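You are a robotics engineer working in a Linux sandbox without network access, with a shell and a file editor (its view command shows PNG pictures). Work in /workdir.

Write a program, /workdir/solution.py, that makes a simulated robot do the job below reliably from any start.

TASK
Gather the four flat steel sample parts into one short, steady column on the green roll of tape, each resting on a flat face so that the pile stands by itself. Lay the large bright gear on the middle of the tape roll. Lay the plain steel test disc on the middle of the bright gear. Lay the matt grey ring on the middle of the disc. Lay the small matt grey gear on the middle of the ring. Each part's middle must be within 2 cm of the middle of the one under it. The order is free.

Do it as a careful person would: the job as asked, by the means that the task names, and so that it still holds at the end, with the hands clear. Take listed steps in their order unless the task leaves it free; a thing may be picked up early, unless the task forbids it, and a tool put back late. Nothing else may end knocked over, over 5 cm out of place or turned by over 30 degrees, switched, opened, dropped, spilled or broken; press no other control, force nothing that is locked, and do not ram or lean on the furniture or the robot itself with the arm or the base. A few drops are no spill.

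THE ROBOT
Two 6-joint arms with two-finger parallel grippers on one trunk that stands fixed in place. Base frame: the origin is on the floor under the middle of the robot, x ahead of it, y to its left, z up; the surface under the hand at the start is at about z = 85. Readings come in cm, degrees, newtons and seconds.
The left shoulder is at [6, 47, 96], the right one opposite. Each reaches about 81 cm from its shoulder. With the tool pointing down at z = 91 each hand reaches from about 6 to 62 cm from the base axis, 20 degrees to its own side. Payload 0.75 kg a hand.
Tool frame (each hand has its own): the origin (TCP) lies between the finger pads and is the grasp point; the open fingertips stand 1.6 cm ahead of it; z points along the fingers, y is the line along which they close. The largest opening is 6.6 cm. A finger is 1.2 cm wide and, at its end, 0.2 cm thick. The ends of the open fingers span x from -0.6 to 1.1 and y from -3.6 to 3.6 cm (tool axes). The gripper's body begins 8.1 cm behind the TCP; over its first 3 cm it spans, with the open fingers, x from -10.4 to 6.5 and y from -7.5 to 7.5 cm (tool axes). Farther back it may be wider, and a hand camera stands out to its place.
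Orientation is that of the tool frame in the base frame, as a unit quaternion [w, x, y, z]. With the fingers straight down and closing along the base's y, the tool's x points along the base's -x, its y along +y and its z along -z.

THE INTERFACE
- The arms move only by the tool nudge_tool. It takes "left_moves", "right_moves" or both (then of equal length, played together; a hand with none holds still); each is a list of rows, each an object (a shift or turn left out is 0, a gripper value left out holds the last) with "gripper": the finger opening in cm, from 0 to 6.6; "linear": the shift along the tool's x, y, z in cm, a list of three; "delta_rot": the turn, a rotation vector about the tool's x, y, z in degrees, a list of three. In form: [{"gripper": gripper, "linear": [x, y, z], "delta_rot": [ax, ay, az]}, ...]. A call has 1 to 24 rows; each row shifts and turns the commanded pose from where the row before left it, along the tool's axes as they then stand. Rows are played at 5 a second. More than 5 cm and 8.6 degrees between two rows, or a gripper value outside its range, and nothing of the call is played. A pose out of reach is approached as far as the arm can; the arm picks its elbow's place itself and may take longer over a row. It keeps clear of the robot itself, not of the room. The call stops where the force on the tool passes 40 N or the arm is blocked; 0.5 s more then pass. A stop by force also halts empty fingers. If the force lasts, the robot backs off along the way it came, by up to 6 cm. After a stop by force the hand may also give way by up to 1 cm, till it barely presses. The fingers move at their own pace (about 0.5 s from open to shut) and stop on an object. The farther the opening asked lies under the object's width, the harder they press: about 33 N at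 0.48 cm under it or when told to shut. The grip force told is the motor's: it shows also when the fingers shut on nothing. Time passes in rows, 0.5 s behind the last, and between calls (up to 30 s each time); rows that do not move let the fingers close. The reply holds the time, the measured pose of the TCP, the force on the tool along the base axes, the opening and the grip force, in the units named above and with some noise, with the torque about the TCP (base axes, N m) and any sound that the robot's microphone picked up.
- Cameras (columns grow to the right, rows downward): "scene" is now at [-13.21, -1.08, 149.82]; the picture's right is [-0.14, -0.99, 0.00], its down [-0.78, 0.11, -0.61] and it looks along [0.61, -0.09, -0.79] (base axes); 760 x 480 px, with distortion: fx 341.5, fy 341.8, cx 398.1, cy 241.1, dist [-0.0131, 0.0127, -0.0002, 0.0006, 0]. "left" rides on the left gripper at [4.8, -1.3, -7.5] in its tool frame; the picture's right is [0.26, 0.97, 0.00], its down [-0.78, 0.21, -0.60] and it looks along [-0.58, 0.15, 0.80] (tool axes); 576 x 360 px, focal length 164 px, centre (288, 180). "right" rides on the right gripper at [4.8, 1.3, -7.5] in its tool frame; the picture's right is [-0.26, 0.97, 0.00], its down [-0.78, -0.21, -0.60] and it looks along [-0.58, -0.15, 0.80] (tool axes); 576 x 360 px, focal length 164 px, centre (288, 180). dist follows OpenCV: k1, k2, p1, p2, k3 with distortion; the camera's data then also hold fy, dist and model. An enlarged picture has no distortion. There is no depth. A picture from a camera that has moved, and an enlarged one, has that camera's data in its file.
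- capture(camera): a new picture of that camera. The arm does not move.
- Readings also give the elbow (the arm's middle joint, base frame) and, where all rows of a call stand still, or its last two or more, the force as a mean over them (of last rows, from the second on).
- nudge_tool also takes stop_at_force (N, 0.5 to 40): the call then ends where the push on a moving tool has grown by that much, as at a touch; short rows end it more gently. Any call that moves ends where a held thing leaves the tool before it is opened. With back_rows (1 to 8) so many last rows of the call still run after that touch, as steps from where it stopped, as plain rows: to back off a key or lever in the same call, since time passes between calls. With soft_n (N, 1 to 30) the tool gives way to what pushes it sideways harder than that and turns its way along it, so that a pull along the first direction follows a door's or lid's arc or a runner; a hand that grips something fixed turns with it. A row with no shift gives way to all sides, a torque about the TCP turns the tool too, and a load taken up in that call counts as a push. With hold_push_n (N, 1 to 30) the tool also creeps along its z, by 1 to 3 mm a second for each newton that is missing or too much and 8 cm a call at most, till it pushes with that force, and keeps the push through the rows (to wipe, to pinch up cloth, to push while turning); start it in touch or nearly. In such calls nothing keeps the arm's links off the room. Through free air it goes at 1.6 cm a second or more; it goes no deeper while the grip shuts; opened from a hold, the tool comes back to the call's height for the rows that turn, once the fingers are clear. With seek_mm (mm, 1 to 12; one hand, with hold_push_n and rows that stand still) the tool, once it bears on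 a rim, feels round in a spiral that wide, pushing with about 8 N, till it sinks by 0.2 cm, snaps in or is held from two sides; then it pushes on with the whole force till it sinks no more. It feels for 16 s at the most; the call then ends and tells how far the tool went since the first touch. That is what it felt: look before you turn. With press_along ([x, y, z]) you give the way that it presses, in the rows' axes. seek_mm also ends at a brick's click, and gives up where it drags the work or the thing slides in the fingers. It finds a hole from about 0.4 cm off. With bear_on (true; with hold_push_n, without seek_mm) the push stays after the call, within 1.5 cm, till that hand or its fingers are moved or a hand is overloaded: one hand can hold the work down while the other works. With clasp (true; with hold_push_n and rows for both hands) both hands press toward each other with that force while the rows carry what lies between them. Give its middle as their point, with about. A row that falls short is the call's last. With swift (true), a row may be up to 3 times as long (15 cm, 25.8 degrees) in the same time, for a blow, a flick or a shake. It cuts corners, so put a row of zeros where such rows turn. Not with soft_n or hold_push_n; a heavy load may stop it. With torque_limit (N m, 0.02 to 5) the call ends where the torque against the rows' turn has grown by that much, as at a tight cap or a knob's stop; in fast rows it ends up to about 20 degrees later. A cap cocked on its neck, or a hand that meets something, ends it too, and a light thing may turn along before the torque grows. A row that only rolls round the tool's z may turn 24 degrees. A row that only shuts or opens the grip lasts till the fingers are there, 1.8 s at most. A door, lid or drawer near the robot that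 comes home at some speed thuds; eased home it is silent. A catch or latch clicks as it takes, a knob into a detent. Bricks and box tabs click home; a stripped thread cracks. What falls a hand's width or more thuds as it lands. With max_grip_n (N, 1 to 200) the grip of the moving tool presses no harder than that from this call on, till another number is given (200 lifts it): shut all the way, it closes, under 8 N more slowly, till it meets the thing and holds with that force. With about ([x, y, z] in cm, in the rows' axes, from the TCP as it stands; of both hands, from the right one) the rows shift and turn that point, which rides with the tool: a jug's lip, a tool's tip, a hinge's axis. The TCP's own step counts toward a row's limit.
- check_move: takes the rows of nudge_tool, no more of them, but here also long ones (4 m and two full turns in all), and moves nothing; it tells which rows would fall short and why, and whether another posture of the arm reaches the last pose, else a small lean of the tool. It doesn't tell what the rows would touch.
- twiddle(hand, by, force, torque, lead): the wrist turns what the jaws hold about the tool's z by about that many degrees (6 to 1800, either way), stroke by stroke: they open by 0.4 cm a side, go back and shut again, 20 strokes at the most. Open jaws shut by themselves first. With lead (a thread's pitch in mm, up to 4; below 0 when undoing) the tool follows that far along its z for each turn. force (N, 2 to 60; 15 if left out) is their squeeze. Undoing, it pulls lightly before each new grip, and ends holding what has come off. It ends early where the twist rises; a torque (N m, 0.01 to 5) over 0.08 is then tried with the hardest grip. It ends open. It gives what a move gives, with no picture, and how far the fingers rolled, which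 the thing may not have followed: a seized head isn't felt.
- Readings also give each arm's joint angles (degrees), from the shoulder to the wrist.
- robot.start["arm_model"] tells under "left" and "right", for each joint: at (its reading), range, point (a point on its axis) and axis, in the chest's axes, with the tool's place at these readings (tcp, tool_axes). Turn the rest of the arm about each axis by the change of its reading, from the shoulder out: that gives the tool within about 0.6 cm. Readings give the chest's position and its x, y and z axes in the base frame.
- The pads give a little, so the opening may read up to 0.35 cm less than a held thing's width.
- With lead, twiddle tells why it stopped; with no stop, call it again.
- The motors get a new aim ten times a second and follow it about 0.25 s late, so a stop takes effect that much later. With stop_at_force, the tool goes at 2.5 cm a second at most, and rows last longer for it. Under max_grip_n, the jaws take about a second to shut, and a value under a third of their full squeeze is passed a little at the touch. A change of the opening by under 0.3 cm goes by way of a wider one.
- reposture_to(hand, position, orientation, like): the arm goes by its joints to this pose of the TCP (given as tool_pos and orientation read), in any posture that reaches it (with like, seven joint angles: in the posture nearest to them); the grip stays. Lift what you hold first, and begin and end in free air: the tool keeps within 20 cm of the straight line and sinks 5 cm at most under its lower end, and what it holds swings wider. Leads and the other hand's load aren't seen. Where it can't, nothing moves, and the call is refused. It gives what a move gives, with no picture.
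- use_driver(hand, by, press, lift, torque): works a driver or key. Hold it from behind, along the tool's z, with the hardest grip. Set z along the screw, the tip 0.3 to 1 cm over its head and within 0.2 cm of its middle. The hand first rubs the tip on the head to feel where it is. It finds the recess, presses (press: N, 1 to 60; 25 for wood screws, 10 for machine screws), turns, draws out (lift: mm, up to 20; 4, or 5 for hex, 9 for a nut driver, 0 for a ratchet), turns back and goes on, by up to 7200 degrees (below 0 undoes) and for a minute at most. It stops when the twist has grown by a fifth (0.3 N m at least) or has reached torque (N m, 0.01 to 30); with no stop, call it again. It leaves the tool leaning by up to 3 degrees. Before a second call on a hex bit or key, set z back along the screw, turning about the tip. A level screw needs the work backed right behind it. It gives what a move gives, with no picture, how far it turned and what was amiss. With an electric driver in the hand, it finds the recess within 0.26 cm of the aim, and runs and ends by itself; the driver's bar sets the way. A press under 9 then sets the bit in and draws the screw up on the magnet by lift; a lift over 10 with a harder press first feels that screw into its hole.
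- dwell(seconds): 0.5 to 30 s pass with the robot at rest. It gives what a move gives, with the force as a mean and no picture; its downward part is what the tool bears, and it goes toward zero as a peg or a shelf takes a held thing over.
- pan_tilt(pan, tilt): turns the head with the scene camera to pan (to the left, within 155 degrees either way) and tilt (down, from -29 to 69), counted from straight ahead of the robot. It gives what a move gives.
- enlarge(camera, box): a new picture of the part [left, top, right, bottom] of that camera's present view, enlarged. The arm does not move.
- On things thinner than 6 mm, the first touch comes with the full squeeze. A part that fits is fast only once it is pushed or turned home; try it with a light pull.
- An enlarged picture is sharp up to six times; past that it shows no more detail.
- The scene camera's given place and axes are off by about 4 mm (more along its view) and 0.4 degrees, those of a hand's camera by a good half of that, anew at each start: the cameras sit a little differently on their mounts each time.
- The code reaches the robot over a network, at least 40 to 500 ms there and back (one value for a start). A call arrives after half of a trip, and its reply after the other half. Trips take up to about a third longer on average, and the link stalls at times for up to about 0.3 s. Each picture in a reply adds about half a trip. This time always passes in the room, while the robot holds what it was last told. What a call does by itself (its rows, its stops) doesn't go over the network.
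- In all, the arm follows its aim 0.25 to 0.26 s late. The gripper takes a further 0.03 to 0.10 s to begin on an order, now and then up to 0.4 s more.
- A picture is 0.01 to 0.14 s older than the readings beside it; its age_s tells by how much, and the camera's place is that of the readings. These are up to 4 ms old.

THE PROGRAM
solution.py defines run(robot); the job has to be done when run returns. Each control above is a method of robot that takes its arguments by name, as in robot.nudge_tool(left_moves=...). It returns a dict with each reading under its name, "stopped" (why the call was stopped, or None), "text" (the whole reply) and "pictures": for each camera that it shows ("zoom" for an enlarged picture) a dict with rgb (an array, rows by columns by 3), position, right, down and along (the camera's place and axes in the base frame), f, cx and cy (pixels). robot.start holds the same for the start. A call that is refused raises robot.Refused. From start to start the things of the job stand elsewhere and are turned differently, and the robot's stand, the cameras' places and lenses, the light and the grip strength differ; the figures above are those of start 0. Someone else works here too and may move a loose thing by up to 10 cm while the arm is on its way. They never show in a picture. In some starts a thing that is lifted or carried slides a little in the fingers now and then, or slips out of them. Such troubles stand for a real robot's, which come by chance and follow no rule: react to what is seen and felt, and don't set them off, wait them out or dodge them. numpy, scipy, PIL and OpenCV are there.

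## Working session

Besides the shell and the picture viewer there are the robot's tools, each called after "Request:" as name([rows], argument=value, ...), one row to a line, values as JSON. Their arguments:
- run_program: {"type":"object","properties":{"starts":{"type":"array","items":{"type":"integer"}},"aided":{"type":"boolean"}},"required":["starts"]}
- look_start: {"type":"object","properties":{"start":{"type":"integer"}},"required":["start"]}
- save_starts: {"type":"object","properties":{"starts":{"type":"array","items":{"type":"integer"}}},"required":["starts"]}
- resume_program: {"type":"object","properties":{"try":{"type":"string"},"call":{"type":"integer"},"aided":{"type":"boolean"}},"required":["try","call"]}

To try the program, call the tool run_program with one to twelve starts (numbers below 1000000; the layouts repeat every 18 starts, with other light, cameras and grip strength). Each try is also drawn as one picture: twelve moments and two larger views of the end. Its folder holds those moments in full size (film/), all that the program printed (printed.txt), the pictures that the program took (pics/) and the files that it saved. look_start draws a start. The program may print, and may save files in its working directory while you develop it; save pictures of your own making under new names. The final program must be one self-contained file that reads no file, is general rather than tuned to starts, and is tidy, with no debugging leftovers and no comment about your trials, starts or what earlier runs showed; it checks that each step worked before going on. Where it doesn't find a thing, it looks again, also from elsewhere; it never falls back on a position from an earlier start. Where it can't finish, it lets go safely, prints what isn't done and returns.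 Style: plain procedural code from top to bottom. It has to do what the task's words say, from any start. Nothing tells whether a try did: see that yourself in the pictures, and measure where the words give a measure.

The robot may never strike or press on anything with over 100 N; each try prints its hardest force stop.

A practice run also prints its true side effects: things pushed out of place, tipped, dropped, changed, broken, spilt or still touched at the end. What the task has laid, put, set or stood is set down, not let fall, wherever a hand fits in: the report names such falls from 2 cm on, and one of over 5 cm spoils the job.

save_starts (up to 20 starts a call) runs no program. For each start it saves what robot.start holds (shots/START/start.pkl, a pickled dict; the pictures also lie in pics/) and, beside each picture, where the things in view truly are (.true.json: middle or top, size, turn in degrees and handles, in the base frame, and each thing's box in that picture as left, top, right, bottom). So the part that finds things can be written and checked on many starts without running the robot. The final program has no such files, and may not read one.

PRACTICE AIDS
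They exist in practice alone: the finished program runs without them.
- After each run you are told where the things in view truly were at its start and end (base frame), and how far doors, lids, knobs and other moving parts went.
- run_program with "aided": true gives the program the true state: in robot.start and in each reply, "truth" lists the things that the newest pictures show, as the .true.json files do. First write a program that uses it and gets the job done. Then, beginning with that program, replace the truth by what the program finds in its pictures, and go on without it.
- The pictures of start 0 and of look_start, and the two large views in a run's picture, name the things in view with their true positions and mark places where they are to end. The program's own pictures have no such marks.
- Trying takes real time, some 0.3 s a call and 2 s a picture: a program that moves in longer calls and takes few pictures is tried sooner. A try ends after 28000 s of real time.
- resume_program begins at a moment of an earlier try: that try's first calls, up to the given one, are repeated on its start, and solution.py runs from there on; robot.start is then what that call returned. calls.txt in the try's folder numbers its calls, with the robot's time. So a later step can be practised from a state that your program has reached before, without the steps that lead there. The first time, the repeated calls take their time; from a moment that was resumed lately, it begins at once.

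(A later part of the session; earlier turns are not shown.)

```bash
cd /workdir/dev; wc -l main.py hook.py; cat main.py
```

```text
  610 main.py
   61 hook.py
  671 total
"""Stack the bright gear, the test disc, the matt ring and the matt gear on the green roll of tape.

Lengths are in cm and angles in degrees. The place of a thing is the middle of its top face.
"""
import itertools

import cv2
import numpy as np
from scipy import fft, ndimage
from scipy.spatial import cKDTree
from scipy.spatial.transform import Rotation

UP = np.array([0.0, 0.0, 1.0])
LEVEL = np.eye(3)
FINGERS_DOWN = np.diag([-1.0, 1.0, -1.0])
BENCH = 85.0

SHAPES = {
    "tape": dict(radius=3.1, height=1.9, circles=(3.1, 2.07, 1.72)),
    "gear": dict(radius=2.05, height=1.0, circles=(0.5,)),
    "ring": dict(radius=2.1, height=1.2, circles=(2.09, 1.51)),
    "disc": dict(radius=2.08, height=0.5, circles=(2.05,)),
}
TEETH = 18
TOOTH = [(-10.0, 1.68), (-6.0, 1.68), (-2.0, 2.05), (2.0, 2.05), (6.0, 1.68), (10.0, 1.68)]
NAMES = ["tape", "bright gear", "test disc", "matt ring", "matt gear"]
COLUMN = ["tape", "gear", "disc", "ring", "gear"]
TOPS = BENCH + np.cumsum([SHAPES[shape]["height"] for shape in COLUMN])

OPEN = 6.6
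TIP = np.array([0.8, 0.0, 1.6])
JOINTS = [0, 1, 3, 4, 5, 6]
FRICTION_LAG = np.array([0.2, 0.85, 0.55, 0.2, 0.3, 0.15])
EASY_STRETCH, FULL_STRETCH = 54.5, 57.8
LEANS = range(28, 43, 2)
GRID = 16


# Geometry

def unit(v):
    return v / np.linalg.norm(v, axis=-1, keepdims=True)


def turn(vector):
    return Rotation.from_rotvec(vector, degrees=True).as_matrix()


def turn_of(matrix):
    return Rotation.from_matrix(matrix).as_rotvec(degrees=True)


def levelling(normal):
    return Rotation.align_vectors([UP], [normal])[0].as_matrix()


def slope_of(axes):
    return np.degrees(np.arccos(np.clip(axes[2, 2], -1, 1)))


def spoke(degrees):
    a = np.radians(degrees)
    return np.stack([np.cos(a), np.sin(a), np.zeros_like(a)], -1)


def bearing(vector):
    return np.degrees(np.arctan2(vector[1], vector[0]))


def apart(a, b):
    return np.linalg.norm((a - b)[..., :2], axis=-1)


def at_height(place, z):
    return np.array([place[0], place[1], z])


def along_sight(eye, place, z):
    return eye + (place - eye) * (z - eye[2]) / (place[2] - eye[2])


def leaning(heading, lean):
    return turn([0, 0, heading]) @ turn([0, -lean, 0]) @ FINGERS_DOWN


# Fitting outlines to pictures

def project(cam, points):
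    d = points - cam["position"]
    scale = cam["f"] / np.maximum(d @ cam["along"], 0.1)
    return np.stack([cam["cx"] + scale * (d @ cam["right"]), cam["cy"] + scale * (d @ cam["down"])], -1)


def moved_camera(cam, position, axes):
    return dict(cam, position=position, right=axes[:, 0], down=axes[:, 1], along=axes[:, 2])


def camera_axes(cam):
    return np.column_stack([cam["right"], cam["down"], cam["along"]])


def sample(image, uv):
    uv = (uv - 0.5).astype(np.float32)
    return cv2.remap(image, uv[..., 0], uv[..., 1], cv2.INTER_LINEAR, borderMode=cv2.BORDER_REPLICATE)


def in_picture(cam, uv, margin=3):
    rows, columns = cam["rgb"].shape[:2]
    return np.all((uv > margin) & (uv < (columns - margin, rows - margin)), axis=-1)


def log_image(cam, blur):
    return np.log(cv2.GaussianBlur(cam["rgb"].astype(np.float32), (0, 0), blur) + 25)


def enlarged(robot, name, cam, points):
    """An enlarged picture of the named camera that takes in the points."""
    size = np.array(cam["rgb"].shape[1::-1])
    uv = project(cam, points)
    half = size * np.clip((np.ptp(uv, axis=0) / size).max(), 1 / 6, 1) / 2
    middle = np.clip((uv.min(0) + uv.max(0)) / 2, half, size - half)
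    box = np.round([middle - half, middle + half]).astype(int).ravel().tolist()
    return robot.enlarge(camera=name, box=box)["pictures"]["zoom"]


def cage(place, radius, below, above):
    rim = place + radius * spoke(np.arange(0, 360, 30))
    return np.vstack([rim - below * UP, rim + above * UP])


def outline(shape, eye):
    """Points and tangents of the edges that show from eye; origin in the middle of the top face."""
    size = SHAPES[shape]
    points, tangents = [], []
    for radius in size["circles"]:
        angles = np.linspace(0, 360, int(36 * radius) + 12, endpoint=False)
        points.append(radius * spoke(angles))
        tangents.append(spoke(angles + 90))
    if shape == "gear":
        angles = np.arange(TEETH) * 360 / TEETH
        for (a0, r0), (a1, r1) in zip(TOOTH, TOOTH[1:]):
            start, end = r0 * spoke(angles + a0), r1 * spoke(angles + a1)
            for share in (0.3, 0.5, 0.7) if r0 != r1 else (0.5,):
                points.append(start + share * (end - start))
                tangents.append(unit(end - start))
    else:
        angles = bearing(eye) + np.linspace(-60, 60, 24)
        points.append(size["radius"] * spoke(angles) - size["height"] * UP)
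        tangents.append(spoke(angles + 90))
    return np.vstack(points), np.vstack(tangents)


def edge_field(cam, middle, axes, half):
    """Edge directions, as doubled angles, of the picture laid flat on a plane."""
    nx, ny = (fft.next_fast_len(int(2 * h * GRID)) for h in half)
    x, y = np.meshgrid((np.arange(nx) - nx // 2) / GRID, (np.arange(ny) - ny // 2) / GRID, indexing="ij")
    places = middle + x[..., None] * axes[:, 0] + y[..., None] * axes[:, 1]
    uv = project(cam, places)
    per_cm = cam["f"] / np.linalg.norm(middle - cam["position"])
    flat = sample(log_image(cam, max(0.6, 0.4 * per_cm / GRID)), uv)
    gx, gy = np.gradient(flat, axis=(0, 1))
    field = ((gx + 1j * gy) ** 2).mean(-1) * in_picture(cam, uv)
    return (field / (np.abs(field) + 0.02 ** 2)).astype(np.complex64), places


def match(spectrum, points, tangents):
    stamp = np.zeros(spectrum.shape, np.complex64)
    cells = np.round(points[:, :2] * GRID).astype(int) % spectrum.shape
    tangents = unit(tangents)
    np.add.at(stamp, (cells[:, 0], cells[:, 1]), -(tangents[:, 0] + 1j * tangents[:, 1]) ** 2)
    return fft.ifft2(spectrum * np.conj(fft.fft2(stamp))).real / len(points)


def spins(shape):
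    return [turn([0, 0, k * 360 / TEETH / 5]) for k in range(5 if shape == "gear" else 1)]


def search(cam, shape, middle, axes, reach, tilts, scales):
    eye = cam["position"]
    half = reach + SHAPES[shape]["radius"] + 2.5
    field, places = edge_field(cam, middle, axes, (half, half))
    spectrum = fft.fft2(field)
    near = np.linalg.norm(places - middle, axis=-1) <= reach
    points, tangents = outline(shape, (eye - middle) @ axes)
    home = (middle - eye) @ axes
    found = []
    for tilt, scale, spin in itertools.product(tilts, scales, spins(shape)):
        lie = axes @ tilt @ spin
        rays = (scale * (middle - eye) + np.stack([points, points + 0.01 * tangents]) @ lie.T) @ axes
        flat = rays * home[2] / rays[..., 2:] - home
        score = match(spectrum, flat[0], flat[1] - flat[0]) * near
        best = np.unravel_index(score.argmax(), score.shape)
        found.append((score[best], eye + scale * (places[best] - eye), lie))
    return sorted(found, key=lambda item: -item[0])


def nearest_edges(image, uv, normals, width):
    offsets = np.arange(-int(4 * width), int(4 * width) + 1) / 2
    profile = sample(image, uv[:, None] + offsets[None, :, None] * normals[:, None])
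    slope = np.sqrt((np.gradient(profile, 0.5, axis=1) ** 2).mean(-1))
    left, mid, right = slope[:, :-2], slope[:, 1:-1], slope[:, 2:]
    merit = np.sqrt(mid) * (mid >= left) * (mid > right) * np.exp(-0.5 * (offsets[1:-1] / width) ** 2)
    best = np.arange(len(uv)), merit.argmax(1)
    left, mid, right = left[best], mid[best], right[best]
    miss = offsets[best[1] + 1] + 0.25 * (left - right) / np.minimum(left - 2 * mid + right, -1e-6)
    return miss, mid ** 2 / (mid ** 2 + 0.012 ** 2) * (merit[best] > 0)


def refine(cam, points, tangents, middle, axes, freedom):
    """Pull an outline onto the picture's edges; freedom is the expected error of the six pose values."""
    image = log_image(cam, 0.9)
    per_cm = cam["f"] / np.linalg.norm(middle + axes @ points.mean(0) - cam["position"])
    prior = np.diag(4 / np.square(freedom))
    total = np.zeros(6)
    for span in (0.16, 0.12, 0.08, 0.06, 0.05):
        width = np.clip(span * per_cm, 1.5, 20)
        offsets = points @ axes.T
        uv = project(cam, middle + offsets)
        normals = unit(project(cam, middle + offsets + 0.01 * tangents @ axes.T) - uv)[:, ::-1] * (1, -1)
        miss, trust = nearest_edges(image, uv, normals, width)
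        shift = np.stack([((project(cam, middle + offsets + 0.01 * e) - uv) * normals).sum(1) / 0.01 for e in LEVEL], 1)
        jacobian = np.hstack([shift, np.radians(np.cross(offsets, shift))])
        step = np.zeros(6)
        for _ in range(6):
            weight = trust * in_picture(cam, uv) / (1 + (2 * (miss - jacobian @ step) / width) ** 2) ** 2
            step = np.linalg.solve(jacobian.T * weight @ jacobian + prior, jacobian.T @ (weight * miss) - prior @ total)
        total += step
        middle, axes = middle + step[:3], turn(step[3:]) @ axes
    return dict(quality=weight.mean(), place=middle, axes=axes)


def locate(cam, shape, middle, reach, axes=LEVEL, loose=True):
    """The best fit of a shape near middle; unless loose, its height and slope are taken as given."""
    angles, scales = ((-4, 0, 4), (0.94, 1, 1.06)) if loose else ((0,), (1,))
    tilts = [turn([a, b, 0]) for a in angles for b in angles]
    freedom = (2, 2, 2, 8, 8, 8) if loose else (2, 2, 0.001, 0.01, 0.01, 8)
    fits = []
    for score, place, lie in search(cam, shape, middle, axes, reach, tilts, scales)[:5]:
        points, tangents = outline(shape, (cam["position"] - place) @ lie)
        fits.append(dict(refine(cam, points, tangents, place, lie, freedom), score=score, shape=shape))
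    return max(fits, key=lambda fit: fit["quality"])


# Looking over the bench

def colour_at(cam, points):
    return np.median(sample(cam["rgb"], project(cam, points)[None])[0], axis=0)


def is_green(cam, place):
    red, green, blue = colour_at(cam, place + 2.7 * spoke(bearing(cam["position"] - place) + np.arange(-90, 91, 10)))
    return green > 1.2 * max(red, blue)


def scan(cam, middle, half):
    """Everything in a picture that looks like one of the shapes lying on the bench."""
    found = []
    for shape, least in (("tape", 0.35), ("gear", 0.45), ("ring", 0.68), ("disc", 0.65)):
        field, places = edge_field(cam, at_height(middle, BENCH + SHAPES[shape]["height"]), LEVEL, half)
        spectrum = fft.fft2(field)
        points, tangents = outline(shape, UP)
        top = points[:, 2] == 0
        score = np.max([match(spectrum, points[top] @ spin.T, tangents[top] @ spin.T) for spin in spins(shape)], 0)
        peaks = (score == ndimage.maximum_filter(score, GRID)) & (score > least)
        for place, value in zip(places[peaks], score[peaks]):
            whole = in_picture(cam, project(cam, cage(place, 3.2, 2, 0))).all()
            if whole and (shape != "tape" or is_green(cam, place)):
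                found.append(dict(locate(cam, shape, place, 0.3, loose=False), score=value, cam=cam))
    return found


def clutter_in(cam, middle, half):
    """Places on the bench where the picture shows the edge of something."""
    field, places = edge_field(cam, at_height(middle, BENCH), LEVEL, half)
    busy = ndimage.uniform_filter((np.abs(field) > 0.8).astype(float), GRID // 2) > 0.15
    return places[::GRID // 2, ::GRID // 2][busy[::GRID // 2, ::GRID // 2]]


def flank_brightness(gear):
    cam, place = gear["cam"], gear["place"]
    rim = place + 1.95 * spoke(bearing(cam["position"] - place) + np.arange(-50, 51, 1))
    return colour_at(cam, np.vstack([rim - depth * UP for depth in (0.3, 0.5, 0.7)])).mean()


def survey(robot, scene):
    found, clutter = [], []
    for y in (24, -3, -30):
        middle = np.array([42, y, BENCH])
        cam = enlarged(robot, "scene", scene, cage(middle, 21, 0, 0))
        found += scan(cam, middle, (24, 30))
        clutter.append(clutter_in(cam, middle, (24, 18)))
    tapes = [thing for thing in found if thing["shape"] == "tape"]
    parts = []
    for shape in ("gear", "ring", "disc"):
        for thing in sorted(found, key=lambda item: -item["score"]):
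            if thing["shape"] == shape and all(apart(thing["place"], other["place"]) > 2.5 for other in parts):
                parts.append(thing)
    return max(tapes, key=lambda item: item["quality"], default=None), parts, np.vstack(clutter)


def look_at_bench(robot, scene, laid):
    """What stands where: the tape, how many parts are on it, the top one, and the loose parts."""
    tape, parts, clutter = survey(robot, scene)
    if tape is None:
        return None
    cam = enlarged(robot, "scene", scene, cage(tape["place"], 6, 2, 4))
    tape = locate(cam, "tape", tape["place"], 1, loose=False)
    level, top = 0, tape
    for candidate in range(laid, 0, -1):
        for part in parts:
            place = along_sight(cam["position"], part["place"], TOPS[candidate])
            if not level and part["shape"] == COLUMN[candidate] and apart(place, tape["place"]) < 2.5 and tape["score"] < 0.8:
                level, top = candidate, dict(part, place=place)
    seen = along_sight(cam["position"], top["place"], BENCH + 1)
    loose = [part for part in parts if apart(part["place"], seen) > 2.5 and apart(part["place"], tape["place"]) > 4]
    return dict(tape=tape["place"], level=level, top=top, loose=loose, clutter=clutter)


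def choose_part(bench, level):
    fitting = sorted((part for part in bench["loose"] if part["shape"] == COLUMN[level]), key=lambda part: -part["score"])
    if level == 1:
        return max(fitting[:2], key=flank_brightness) if len(fitting) > 1 else None
    return fitting[0] if fitting else None


# Moving the arms

def tool_pose(reply, hand):
    w, x, y, z = reply[hand + "_orientation"]
    return np.array(reply[hand + "_tool_pos"], float), Rotation.from_quat([x, y, z, w]).as_matrix()


def forward(arm, joints):
    """The TCP's place and axes at these joint angles, and their change per degree."""
    model = arm["model"]
    origin, axes = arm["chest"]
    lines = []
    for index, angle in zip(JOINTS, joints):
        axis, point = unit(axes @ model["axis"][index]), origin + axes @ model["point"][index]
        lines.append((axis, point))
        swing = turn(axis * (angle - model["at"][index]))
        origin, axes = point + swing @ (origin - point), swing @ axes
    tcp = origin + axes @ model["tcp"]
    jacobian = np.array([np.r_[np.radians(np.cross(axis, tcp - point)), axis] for axis, point in lines]).T
    return tcp, turn(turn_of(axes @ np.transpose(model["tool_axes"]))), jacobian


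def inverse(arm, tcp, axes, joints):
    for _ in range(5):
        place, lie, jacobian = forward(arm, joints)
        error = np.r_[tcp - place, turn_of(axes @ lie.T)]
        joints = joints + np.linalg.solve(jacobian.T @ jacobian + 1e-4 * np.eye(6), jacobian.T @ error)
    return joints


def note_pose(arm, tcp, axes):
    arm["joints"] = inverse(arm, tcp, axes, arm["joints"])
    arm["tip"], arm["axes"] = tcp + axes @ TIP, arm["skew"] @ axes


def note_reply(arm, reply):
    arm["joints"] = np.array(reply[arm["hand"] + "_joint angles"])[JOINTS]
    arm["opening"] = reply[arm["hand"] + "_gripper_width"]
    note_pose(arm, *tool_pose(reply, arm["hand"]))


def new_arm(start, hand):
    tcp, axes = tool_pose(start, hand)
    cam, model = start["pictures"][hand], start["arm_model"][hand]
    chest = np.array(start["chest position"]), np.transpose(start["chest axes"])
    arm = dict(hand=hand, model=model, chest=chest, shoulder=chest[0] + chest[1] @ model["point"][1],
               aim=(tcp, FINGERS_DOWN), lag_up=FRICTION_LAG.copy(), lag_down=-FRICTION_LAG, skew=LEVEL, camera=cam,
               mount=((cam["position"] - tcp) @ axes, axes.T @ camera_axes(cam)), mount_error=np.zeros(3))
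    note_reply(arm, start)
    return arm


def play(robot, arm, rows):
    """Play rows; False if they were cut short."""
    for first in range(0, len(rows), 24):
        reply = robot.nudge_tool(**{arm["hand"] + "_moves": rows[first:first + 24]})
        note_reply(arm, reply)
        if reply["stopped"] or "out of reach" in reply["text"]:
            arm["aim"] = tool_pose(reply, arm["hand"])
            return False
    return True


def rows_to(arm, joints):
    (start, lie), (tcp, axes) = arm["aim"], forward(arm, joints)[:2]
    swing = turn_of(lie.T @ axes)
    count = 1 + int(max(np.linalg.norm(tcp - start) / 4.8, np.linalg.norm(swing) / 8.3))
    arm["aim"] = tcp, axes
    return [dict(linear=((tcp - start) / count @ lie @ turn(swing * k / count)).tolist(),
                 delta_rot=(swing / count).tolist()) for k in range(count)]


def move(robot, arm, poses, pace=2.5):
    """Take the fingertips through the poses, leading each joint by what its friction holds it back."""
    path, tip, axes = [arm["joints"]], arm["tip"], arm["axes"]
    for goal, lie in poses:
        swing = turn_of(lie @ axes.T)
        count = 1 + int(max(np.linalg.norm(goal - tip) / pace, np.linalg.norm(swing) / 6))
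        for share in np.arange(1, count + 1) / count:
            read = arm["skew"].T @ turn(share * swing) @ axes
            path.append(inverse(arm, tip + share * (goal - tip) - read @ TIP, read, path[-1]))
        tip, axes = goal, lie
    rest = (arm["lag_up"] + arm["lag_down"]) / 2
    rows, run, lead = [], np.zeros(6), rest
    for before, after in zip(path, path[1:]):
        run = np.where(run * (after - before) < 0, 0, run) + after - before
        lead = np.where(run > 0.04, arm["lag_up"], np.where(run < -0.04, arm["lag_down"], lead))
        rows += (rows_to(arm, before + lead) if not rows else []) + rows_to(arm, after + lead)
    if not play(robot, arm, rows + [{}] * 3 + rows_to(arm, path[-1] + rest)):
        return False
    short = np.clip(path[-1] - arm["joints"], -0.8, 0.8)
    arm["lag_up"] = arm["lag_up"] + 0.8 * short * (run > 0.04)
    arm["lag_down"] = arm["lag_down"] + 0.8 * short * (run < -0.04)
    arm["debug"] = run, short
    return True


def set_fingers(robot, arm, opening):
    play(robot, arm, [dict(gripper=opening), {}, {}])


def is_holding(arm):
    return 3.0 < arm["opening"] < 4.5


def park(robot, arm):
    spot = np.array([40, 0.94 * arm["shoulder"][1], BENCH + 14])
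    raised = at_height(arm["tip"], max(arm["tip"][2], TOPS[-1] + 2.5))
    move(robot, arm, [(raised, arm["axes"]), (spot, leaning(0, LEANS[0]))], pace=3.5)


# The hand cameras

def hand_picture(robot, arm, points):
    offset, lie = arm["mount"]
    seat = offset - arm["mount_error"] - TIP
    cam = moved_camera(arm["camera"], arm["tip"] + arm["axes"] @ seat, arm["axes"] @ lie)
    cam = enlarged(robot, arm["hand"], cam, points)
    axes = camera_axes(cam) @ lie.T
    note_pose(arm, cam["position"] - axes @ offset, axes)
    return moved_camera(cam, arm["tip"] + arm["axes"] @ seat, arm["axes"] @ lie)


def finger_outline(opening):
    """Points and tangents of the fingertips' edges, in tool axes from TIP."""
    edges = np.array([[(-0.97, 0, 0), (0, 0, 0)], [(-0.97, 0, 0), (-1.67, 0.19, -2)],
                      [(0.075, 0.42, -0.4), (0.34, 1.09, -1.8)]]) + (0, opening / 2, 0)
    edges = np.vstack([edges, edges * (1, -1, 1)])
    shares = np.linspace(0.1, 0.9, 12)
    points = np.vstack([edges[:, 0] + share * (edges[:, 1] - edges[:, 0]) for share in shares])
    return points, np.tile(unit(edges[:, 1] - edges[:, 0]), (len(shares), 1))


def calibrate(robot, arm):
    """Find how the camera sits on its mount from where it sees the fingertips."""
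    points, tangents = finger_outline(arm["opening"])
    cam = hand_picture(robot, arm, arm["tip"] + 1.15 * points @ arm["axes"].T)
    guesses = [arm["tip"] + arm["axes"] @ shift for shift in itertools.product((-0.3, 0, 0.3), repeat=3)]
    fits = [refine(cam, points, tangents, guess, arm["axes"], (1, 1, 1, 0.01, 0.01, 0.01)) for guess in guesses]
    best = max(fits, key=lambda fit: fit["quality"])
    if best["quality"] > 0.6:
        arm["mount_error"] = arm["mount_error"] + (best["place"] - arm["tip"]) @ arm["axes"]
    return best["quality"] > 0.6


def sight(arm, cam, shape, place, reach):
    """The place of a level thing as the hand camera sees it; its apparent slope corrects the hand's."""
    fit = locate(cam, shape, place, reach)
    if fit["quality"] < (0.25 if shape == "tape" else 0.4) or slope_of(fit["axes"]) > 12:
        return None
    fix = levelling(fit["axes"][:, 2])
    arm["skew"], arm["axes"] = fix @ arm["skew"], fix @ arm["axes"]
    return arm["tip"] + fix @ (fit["place"] - arm["tip"])


# Planning a grasp

def stretch(arm, tip, axes):
    """How far the wrist is from the shoulder."""
    length = np.linalg.norm(np.subtract(arm["model"]["tcp"], arm["model"]["point"][5]))
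    return np.linalg.norm(tip - axes @ (TIP + length * UP) - arm["shoulder"])


def hand_points():
    """Points on the open fingers, the camera and the gripper's body, in tool axes from TIP."""
    points = []
    for side in (-1, 1):
        for back in np.arange(0, 10, 0.75):
            for x in (min(0.2 * back, 2), -0.5, max(-1 - 0.35 * back, -3.5)):
                points += [(x, side * y, -back) for y in (OPEN / 2, min(OPEN / 2 + 0.25 + 0.5 * back, 7.5))]
        points += [(x, side * y, z) for x in (2.5, 4, 5.7) for y in (0, 1.5, 3) for z in (-8.3, -9.7, -12)]
    return np.array(points)


def clearance(bench, part, axes):
    place = part["place"]
    points = place - SHAPES[part["shape"]]["height"] * UP + hand_points() @ axes.T
    others = bench["clutter"][apart(bench["clutter"], place + 0.4 * unit(at_height(place - part["cam"]["position"], 0))) > 3.1]
    gaps = [np.hypot(cKDTree(others[:, :2]).query(points[:, :2])[0], np.maximum(points[:, 2] - BENCH - 2, 0))]
    for radius, top in ((3.1, TOPS[0]), (2.4, TOPS[bench["level"]])):
        gaps.append(np.maximum(apart(points, bench["tape"]) - radius, points[:, 2] - top) - 0.3)
    return np.min(gaps)


def plan_grasp(arms, bench, part, goal):
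    """The arm, heading and lean that reach both the part and the goal with most room for the fingers."""
    plans = []
    for arm, lean, swing in itertools.product(arms, LEANS, range(-60, 61, 10)):
        heading = bearing(part["place"] - arm["shoulder"]) + swing
        longest = max(stretch(arm, part["place"] + 5 * UP, leaning(heading, lean)),
                      stretch(arm, goal + 3 * UP, leaning(bearing(goal - arm["shoulder"]), lean)))
        if longest < FULL_STRETCH:
            room = min(clearance(bench, part, leaning(heading, lean)), 1.2)
            cost = 0.3 * max(longest - EASY_STRETCH, 0) + 0.01 * longest + 0.04 * lean + 0.008 * abs(swing) - 1.5 * room
            plans.append((cost, arm, leaning(heading, lean)))
    return min(plans, key=lambda plan: plan[0])[1:] if plans else None


# Picking and laying

def pick(robot, arm, part, axes):
    """Grasp a part and lift it; returns its place and axes in the hand, or None."""
    shape, place = part["shape"], part["place"]
    height = SHAPES[shape]["height"]
    depth = min(height, 0.75)
    hover = place + 5 * UP
    if not move(robot, arm, [(at_height(hover, max(hover[2], TOPS[-2] + 2)), axes)], pace=3.5):
        return None
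    for above, reach in ((2.0, 3.0), (0.5, 1.5), (-depth, 1.0)):
        cam = hand_picture(robot, arm, cage(place, 2.3 + reach, height, 0))
        place = sight(arm, cam, shape, place, reach)
        if place is None or not move(robot, arm, [(place + above * UP, axes)], pace=1):
            return None
    for _ in range(3):
        cam = hand_picture(robot, arm, cage(place, 3.3, height, 0))
        place = sight(arm, cam, shape, place, 1.0)
        if place is None:
            return None
        miss = place - depth * UP - arm["tip"]
        if abs(miss[2]) < 0.12 and apart(place, arm["tip"]) < 0.22:
            break
        move(robot, arm, [(place - depth * UP, axes)], pace=0.5)
    set_fingers(robot, arm, 0)
    hold = (place - arm["tip"]) @ arm["axes"] * (1, 0, 1), arm["axes"].T
    return hold if is_holding(arm) else None


def lay(robot, arm, shape, hold, bench):
    height = SHAPES[shape]["height"]
    tape = bench["tape"]
    seat = at_height((bench["top"]["place"] - tape) / 2, TOPS[bench["level"]] - TOPS[0] + height)
    swing = turn([0, 0, bearing(tape - arm["shoulder"]) - bearing(arm["axes"][:, 2])])
    axes = swing @ arm["axes"]
    over = tape + seat + 2.5 * UP - axes @ hold[0]
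    move(robot, arm, [(at_height(arm["tip"], over[2]), arm["axes"]), (over, axes)], pace=1.8)
    reach = 3.0
    for above in (1.2, 0.5, -0.1, None):
        if not is_holding(arm):
            return False
        held = arm["tip"] + arm["axes"] @ hold[0]
        cam = hand_picture(robot, arm, np.vstack([cage(tape, 3.1 + reach / 2, 1.9, 0), cage(held, 2.6, height, 0.3)]))
        fit = locate(cam, shape, held, 1.0, arm["axes"] @ hold[1])
        if fit["quality"] > 0.4:
            hold = (fit["place"] - arm["tip"]) @ arm["axes"], arm["axes"].T @ fit["axes"]
        tape = sight(arm, cam, "tape", tape, reach)
        if tape is None:
            return False
        reach = 1.2
        if above is not None:
            axes = levelling(axes @ hold[1][:, 2]) @ axes
            move(robot, arm, [(tape + seat + above * UP - axes @ hold[0], axes)], pace=0.5)
    set_fingers(robot, arm, OPEN)
    return True


def run(robot):
    arms = [new_arm(robot.start, hand) for hand in ("left", "right")]
    for arm in arms:
        park(robot, arm)
        calibrate(robot, arm)
    robot.pan_tilt(pan=0, tilt=50)
    scene = robot.capture(camera="scene")["pictures"]["scene"]
    laid = 0
    for _ in range(7):
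        bench = look_at_bench(robot, scene, laid)
        if bench is None:
            continue
        laid = bench["level"]
        if laid == 4:
            print("done")
            return
        part = choose_part(bench, laid + 1)
        plan = part and plan_grasp(arms, bench, part, bench["top"]["place"])
        if not plan:
            break
        arm, axes = plan
        hold = pick(robot, arm, part, axes)
        if hold:
            lay(robot, arm, part["shape"], hold, bench)
            laid += 1
        if is_holding(arm):
            break
        set_fingers(robot, arm, OPEN)
        park(robot, arm)
    print("Not done:", NAMES[laid + 1:])
```

```bash
cd /workdir/dev; cat hook.py; cat build.sh; ls ../runs ../runs/004_start3
```

```text
# ---- development logging ----
import pickle as _pk
np.set_printoptions(linewidth=220, suppress=True, precision=2)
_LOG = []
_TRUTH = {}
_N = [0]
_VERBOSE = __VERBOSE__
def _enc(c):
    return dict(c, rgb=cv2.imencode('.png', c['rgb'])[1])
class _Spy:
    def __init__(s, r):
        s.r = r; s.start = r.start; s.Refused = r.Refused
    def __getattr__(s, n):
        def call(**k):
            out = getattr(s.r, n)(**k); _N[0] += 1
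            for t in out.get('truth') or []:
                if 'foot_top_z' in t: _TRUTH[t['name']] = t
            for c in out['pictures'].values(): c['call'] = _N[0]
            if n == 'nudge_tool':
                h = 'left' if 'left_moves' in k else 'right'
                extra = [l for l in out['text'].split('\n') if not l.startswith(('left_', 'right_', 'time', 'chest', 'head', 'left joints', 'right joints'))]
                if extra or any('gripper' in r for r in k[h + '_moves']):
                    print(f'  #{_N[0]} t={out["time"]} {h} w={out[h+"_gripper_width"]} g={out[h+"_grasp_force"]} F={out[h+"_wrist_force"]}', extra)
            return out
        return call
def _tr():
    return ' '.join(f"{n.split()[0][0]}{n.split()[1][0]}{_TRUTH[n]['centre']}/{_TRUTH[n]['tilt']}" for n in ('insulating tape', 'bright gear', 'test disc', 'matt ring', 'matt gear') if n in _TRUTH)
def _wrap(name, after):
    if name not in globals(): return
    f = globals()[name]
    def g(*a, **k):
        out = f(*a, **k); after(out, *a, **k); return out
    globals()[name] = g
_PICS = {}
def _locate(fit, cam, shape, middle, reach, axes=LEVEL, loose=True, **k):
    if cam['call'] not in _PICS: _PICS[cam['call']] = _enc(cam)['rgb']
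    _LOG.append(dict(tag='locate', cam={a: b for a, b in cam.items() if a != 'rgb'}, shape=shape, middle=middle, reach=reach, axes=axes, loose=loose, k=k, fit=dict(fit), truth=dict(_TRUTH)))
    if loose: print(f"  #{cam['call']} fit {shape} s={fit['score']:.2f} q={fit['quality']:.2f} at {fit['place']} d={fit['place']-middle} tilt={np.degrees(fit['axes'][:2,2])}", _tr() if _VERBOSE and shape == 'tape' else '')
_wrap('locate', _locate)
def _move(ok, robot, arm, poses, *a, **k):
    print(f"  #{_N[0]} move {arm['hand']} {ok} to {poses[-1][0]} err {arm['tip']-poses[-1][0]} rot {turn_of(arm['axes'] @ poses[-1][1].T).round(1)} elbow {arm['joints'][2]:.0f}")
    if _VERBOSE and 'debug' in arm: print('        run', arm['debug'][0].round(1), 'short', arm['debug'][1], 'up', arm['lag_up'], 'down', arm['lag_down'])
    _LOG.append(dict(tag='move', hand=arm['hand'], ok=ok, joints=arm['joints'], up=arm.get('lag_up'), down=arm.get('lag_down'), debug=arm.get('debug'), err=arm['tip']-poses[-1][0], goal=poses[-1][0], k=k))
_wrap('move', _move)
_wrap('calibrate', lambda ok, robot, arm: print('calibrate', arm['hand'], ok, arm['mount_error']))
def _bench(b, *a, **k):
    if b is None: return print('BENCH none')
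    print(f"BENCH #{_N[0]} tape {b['tape']} level {b['level']} top {b['top']['place']-b['tape']}", [(p['shape'], p['place'].round(1).tolist(), round(float(p['score']), 2)) + ((round(float(flank_brightness(p)),2),) if p['shape'] == 'gear' else ()) for p in b['loose']], _tr())
    _LOG.append(dict(tag='bench', clutter=b['clutter'], level=b['level'], call=_N[0], truth=dict(_TRUTH)))
_wrap('look_at_bench', _bench)
_wrap('plan_grasp', lambda p, arms, bench, part, goal: print('PLAN', part['shape'], p and (p[0]['hand'], 'heading', round(bearing(p[1][:, 2])), 'radial', round(bearing(part['place'] - p[0]['shoulder'])), 'lean', round(180 - slope_of(p[1])), 'room', round(float(clearance(bench, part, p[1])), 2))))
_wrap('pick', lambda h, *a: print('PICK', h and h[0]))
_wrap('lay', lambda h, *a: print('LAY', h))
_run = run
def run(robot):
    try:
        _run(_Spy(robot))
    finally:
        _pk.dump((_LOG, _PICS), open('log.pkl', 'wb'))
#!/bin/bash
cd /workdir/dev
if [ "$1" = clean ]; then cp main.py ../solution.py; else (cat main.py; sed "s/__VERBOSE__/${1:-0}/" hook.py; [ -n "$2" ] && cat $2) > ../solution.py; fi
python3 -c "import ast;ast.parse(open('/workdir/solution.py').read())"
../runs:
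002_start0
003_start0
003_start1
003_start10
003_start2
003_start3
003_start5
004_start3

../runs/004_start3:
calls.txt
film
film.png
log.pkl
pics
printed.txt
solution.py
```

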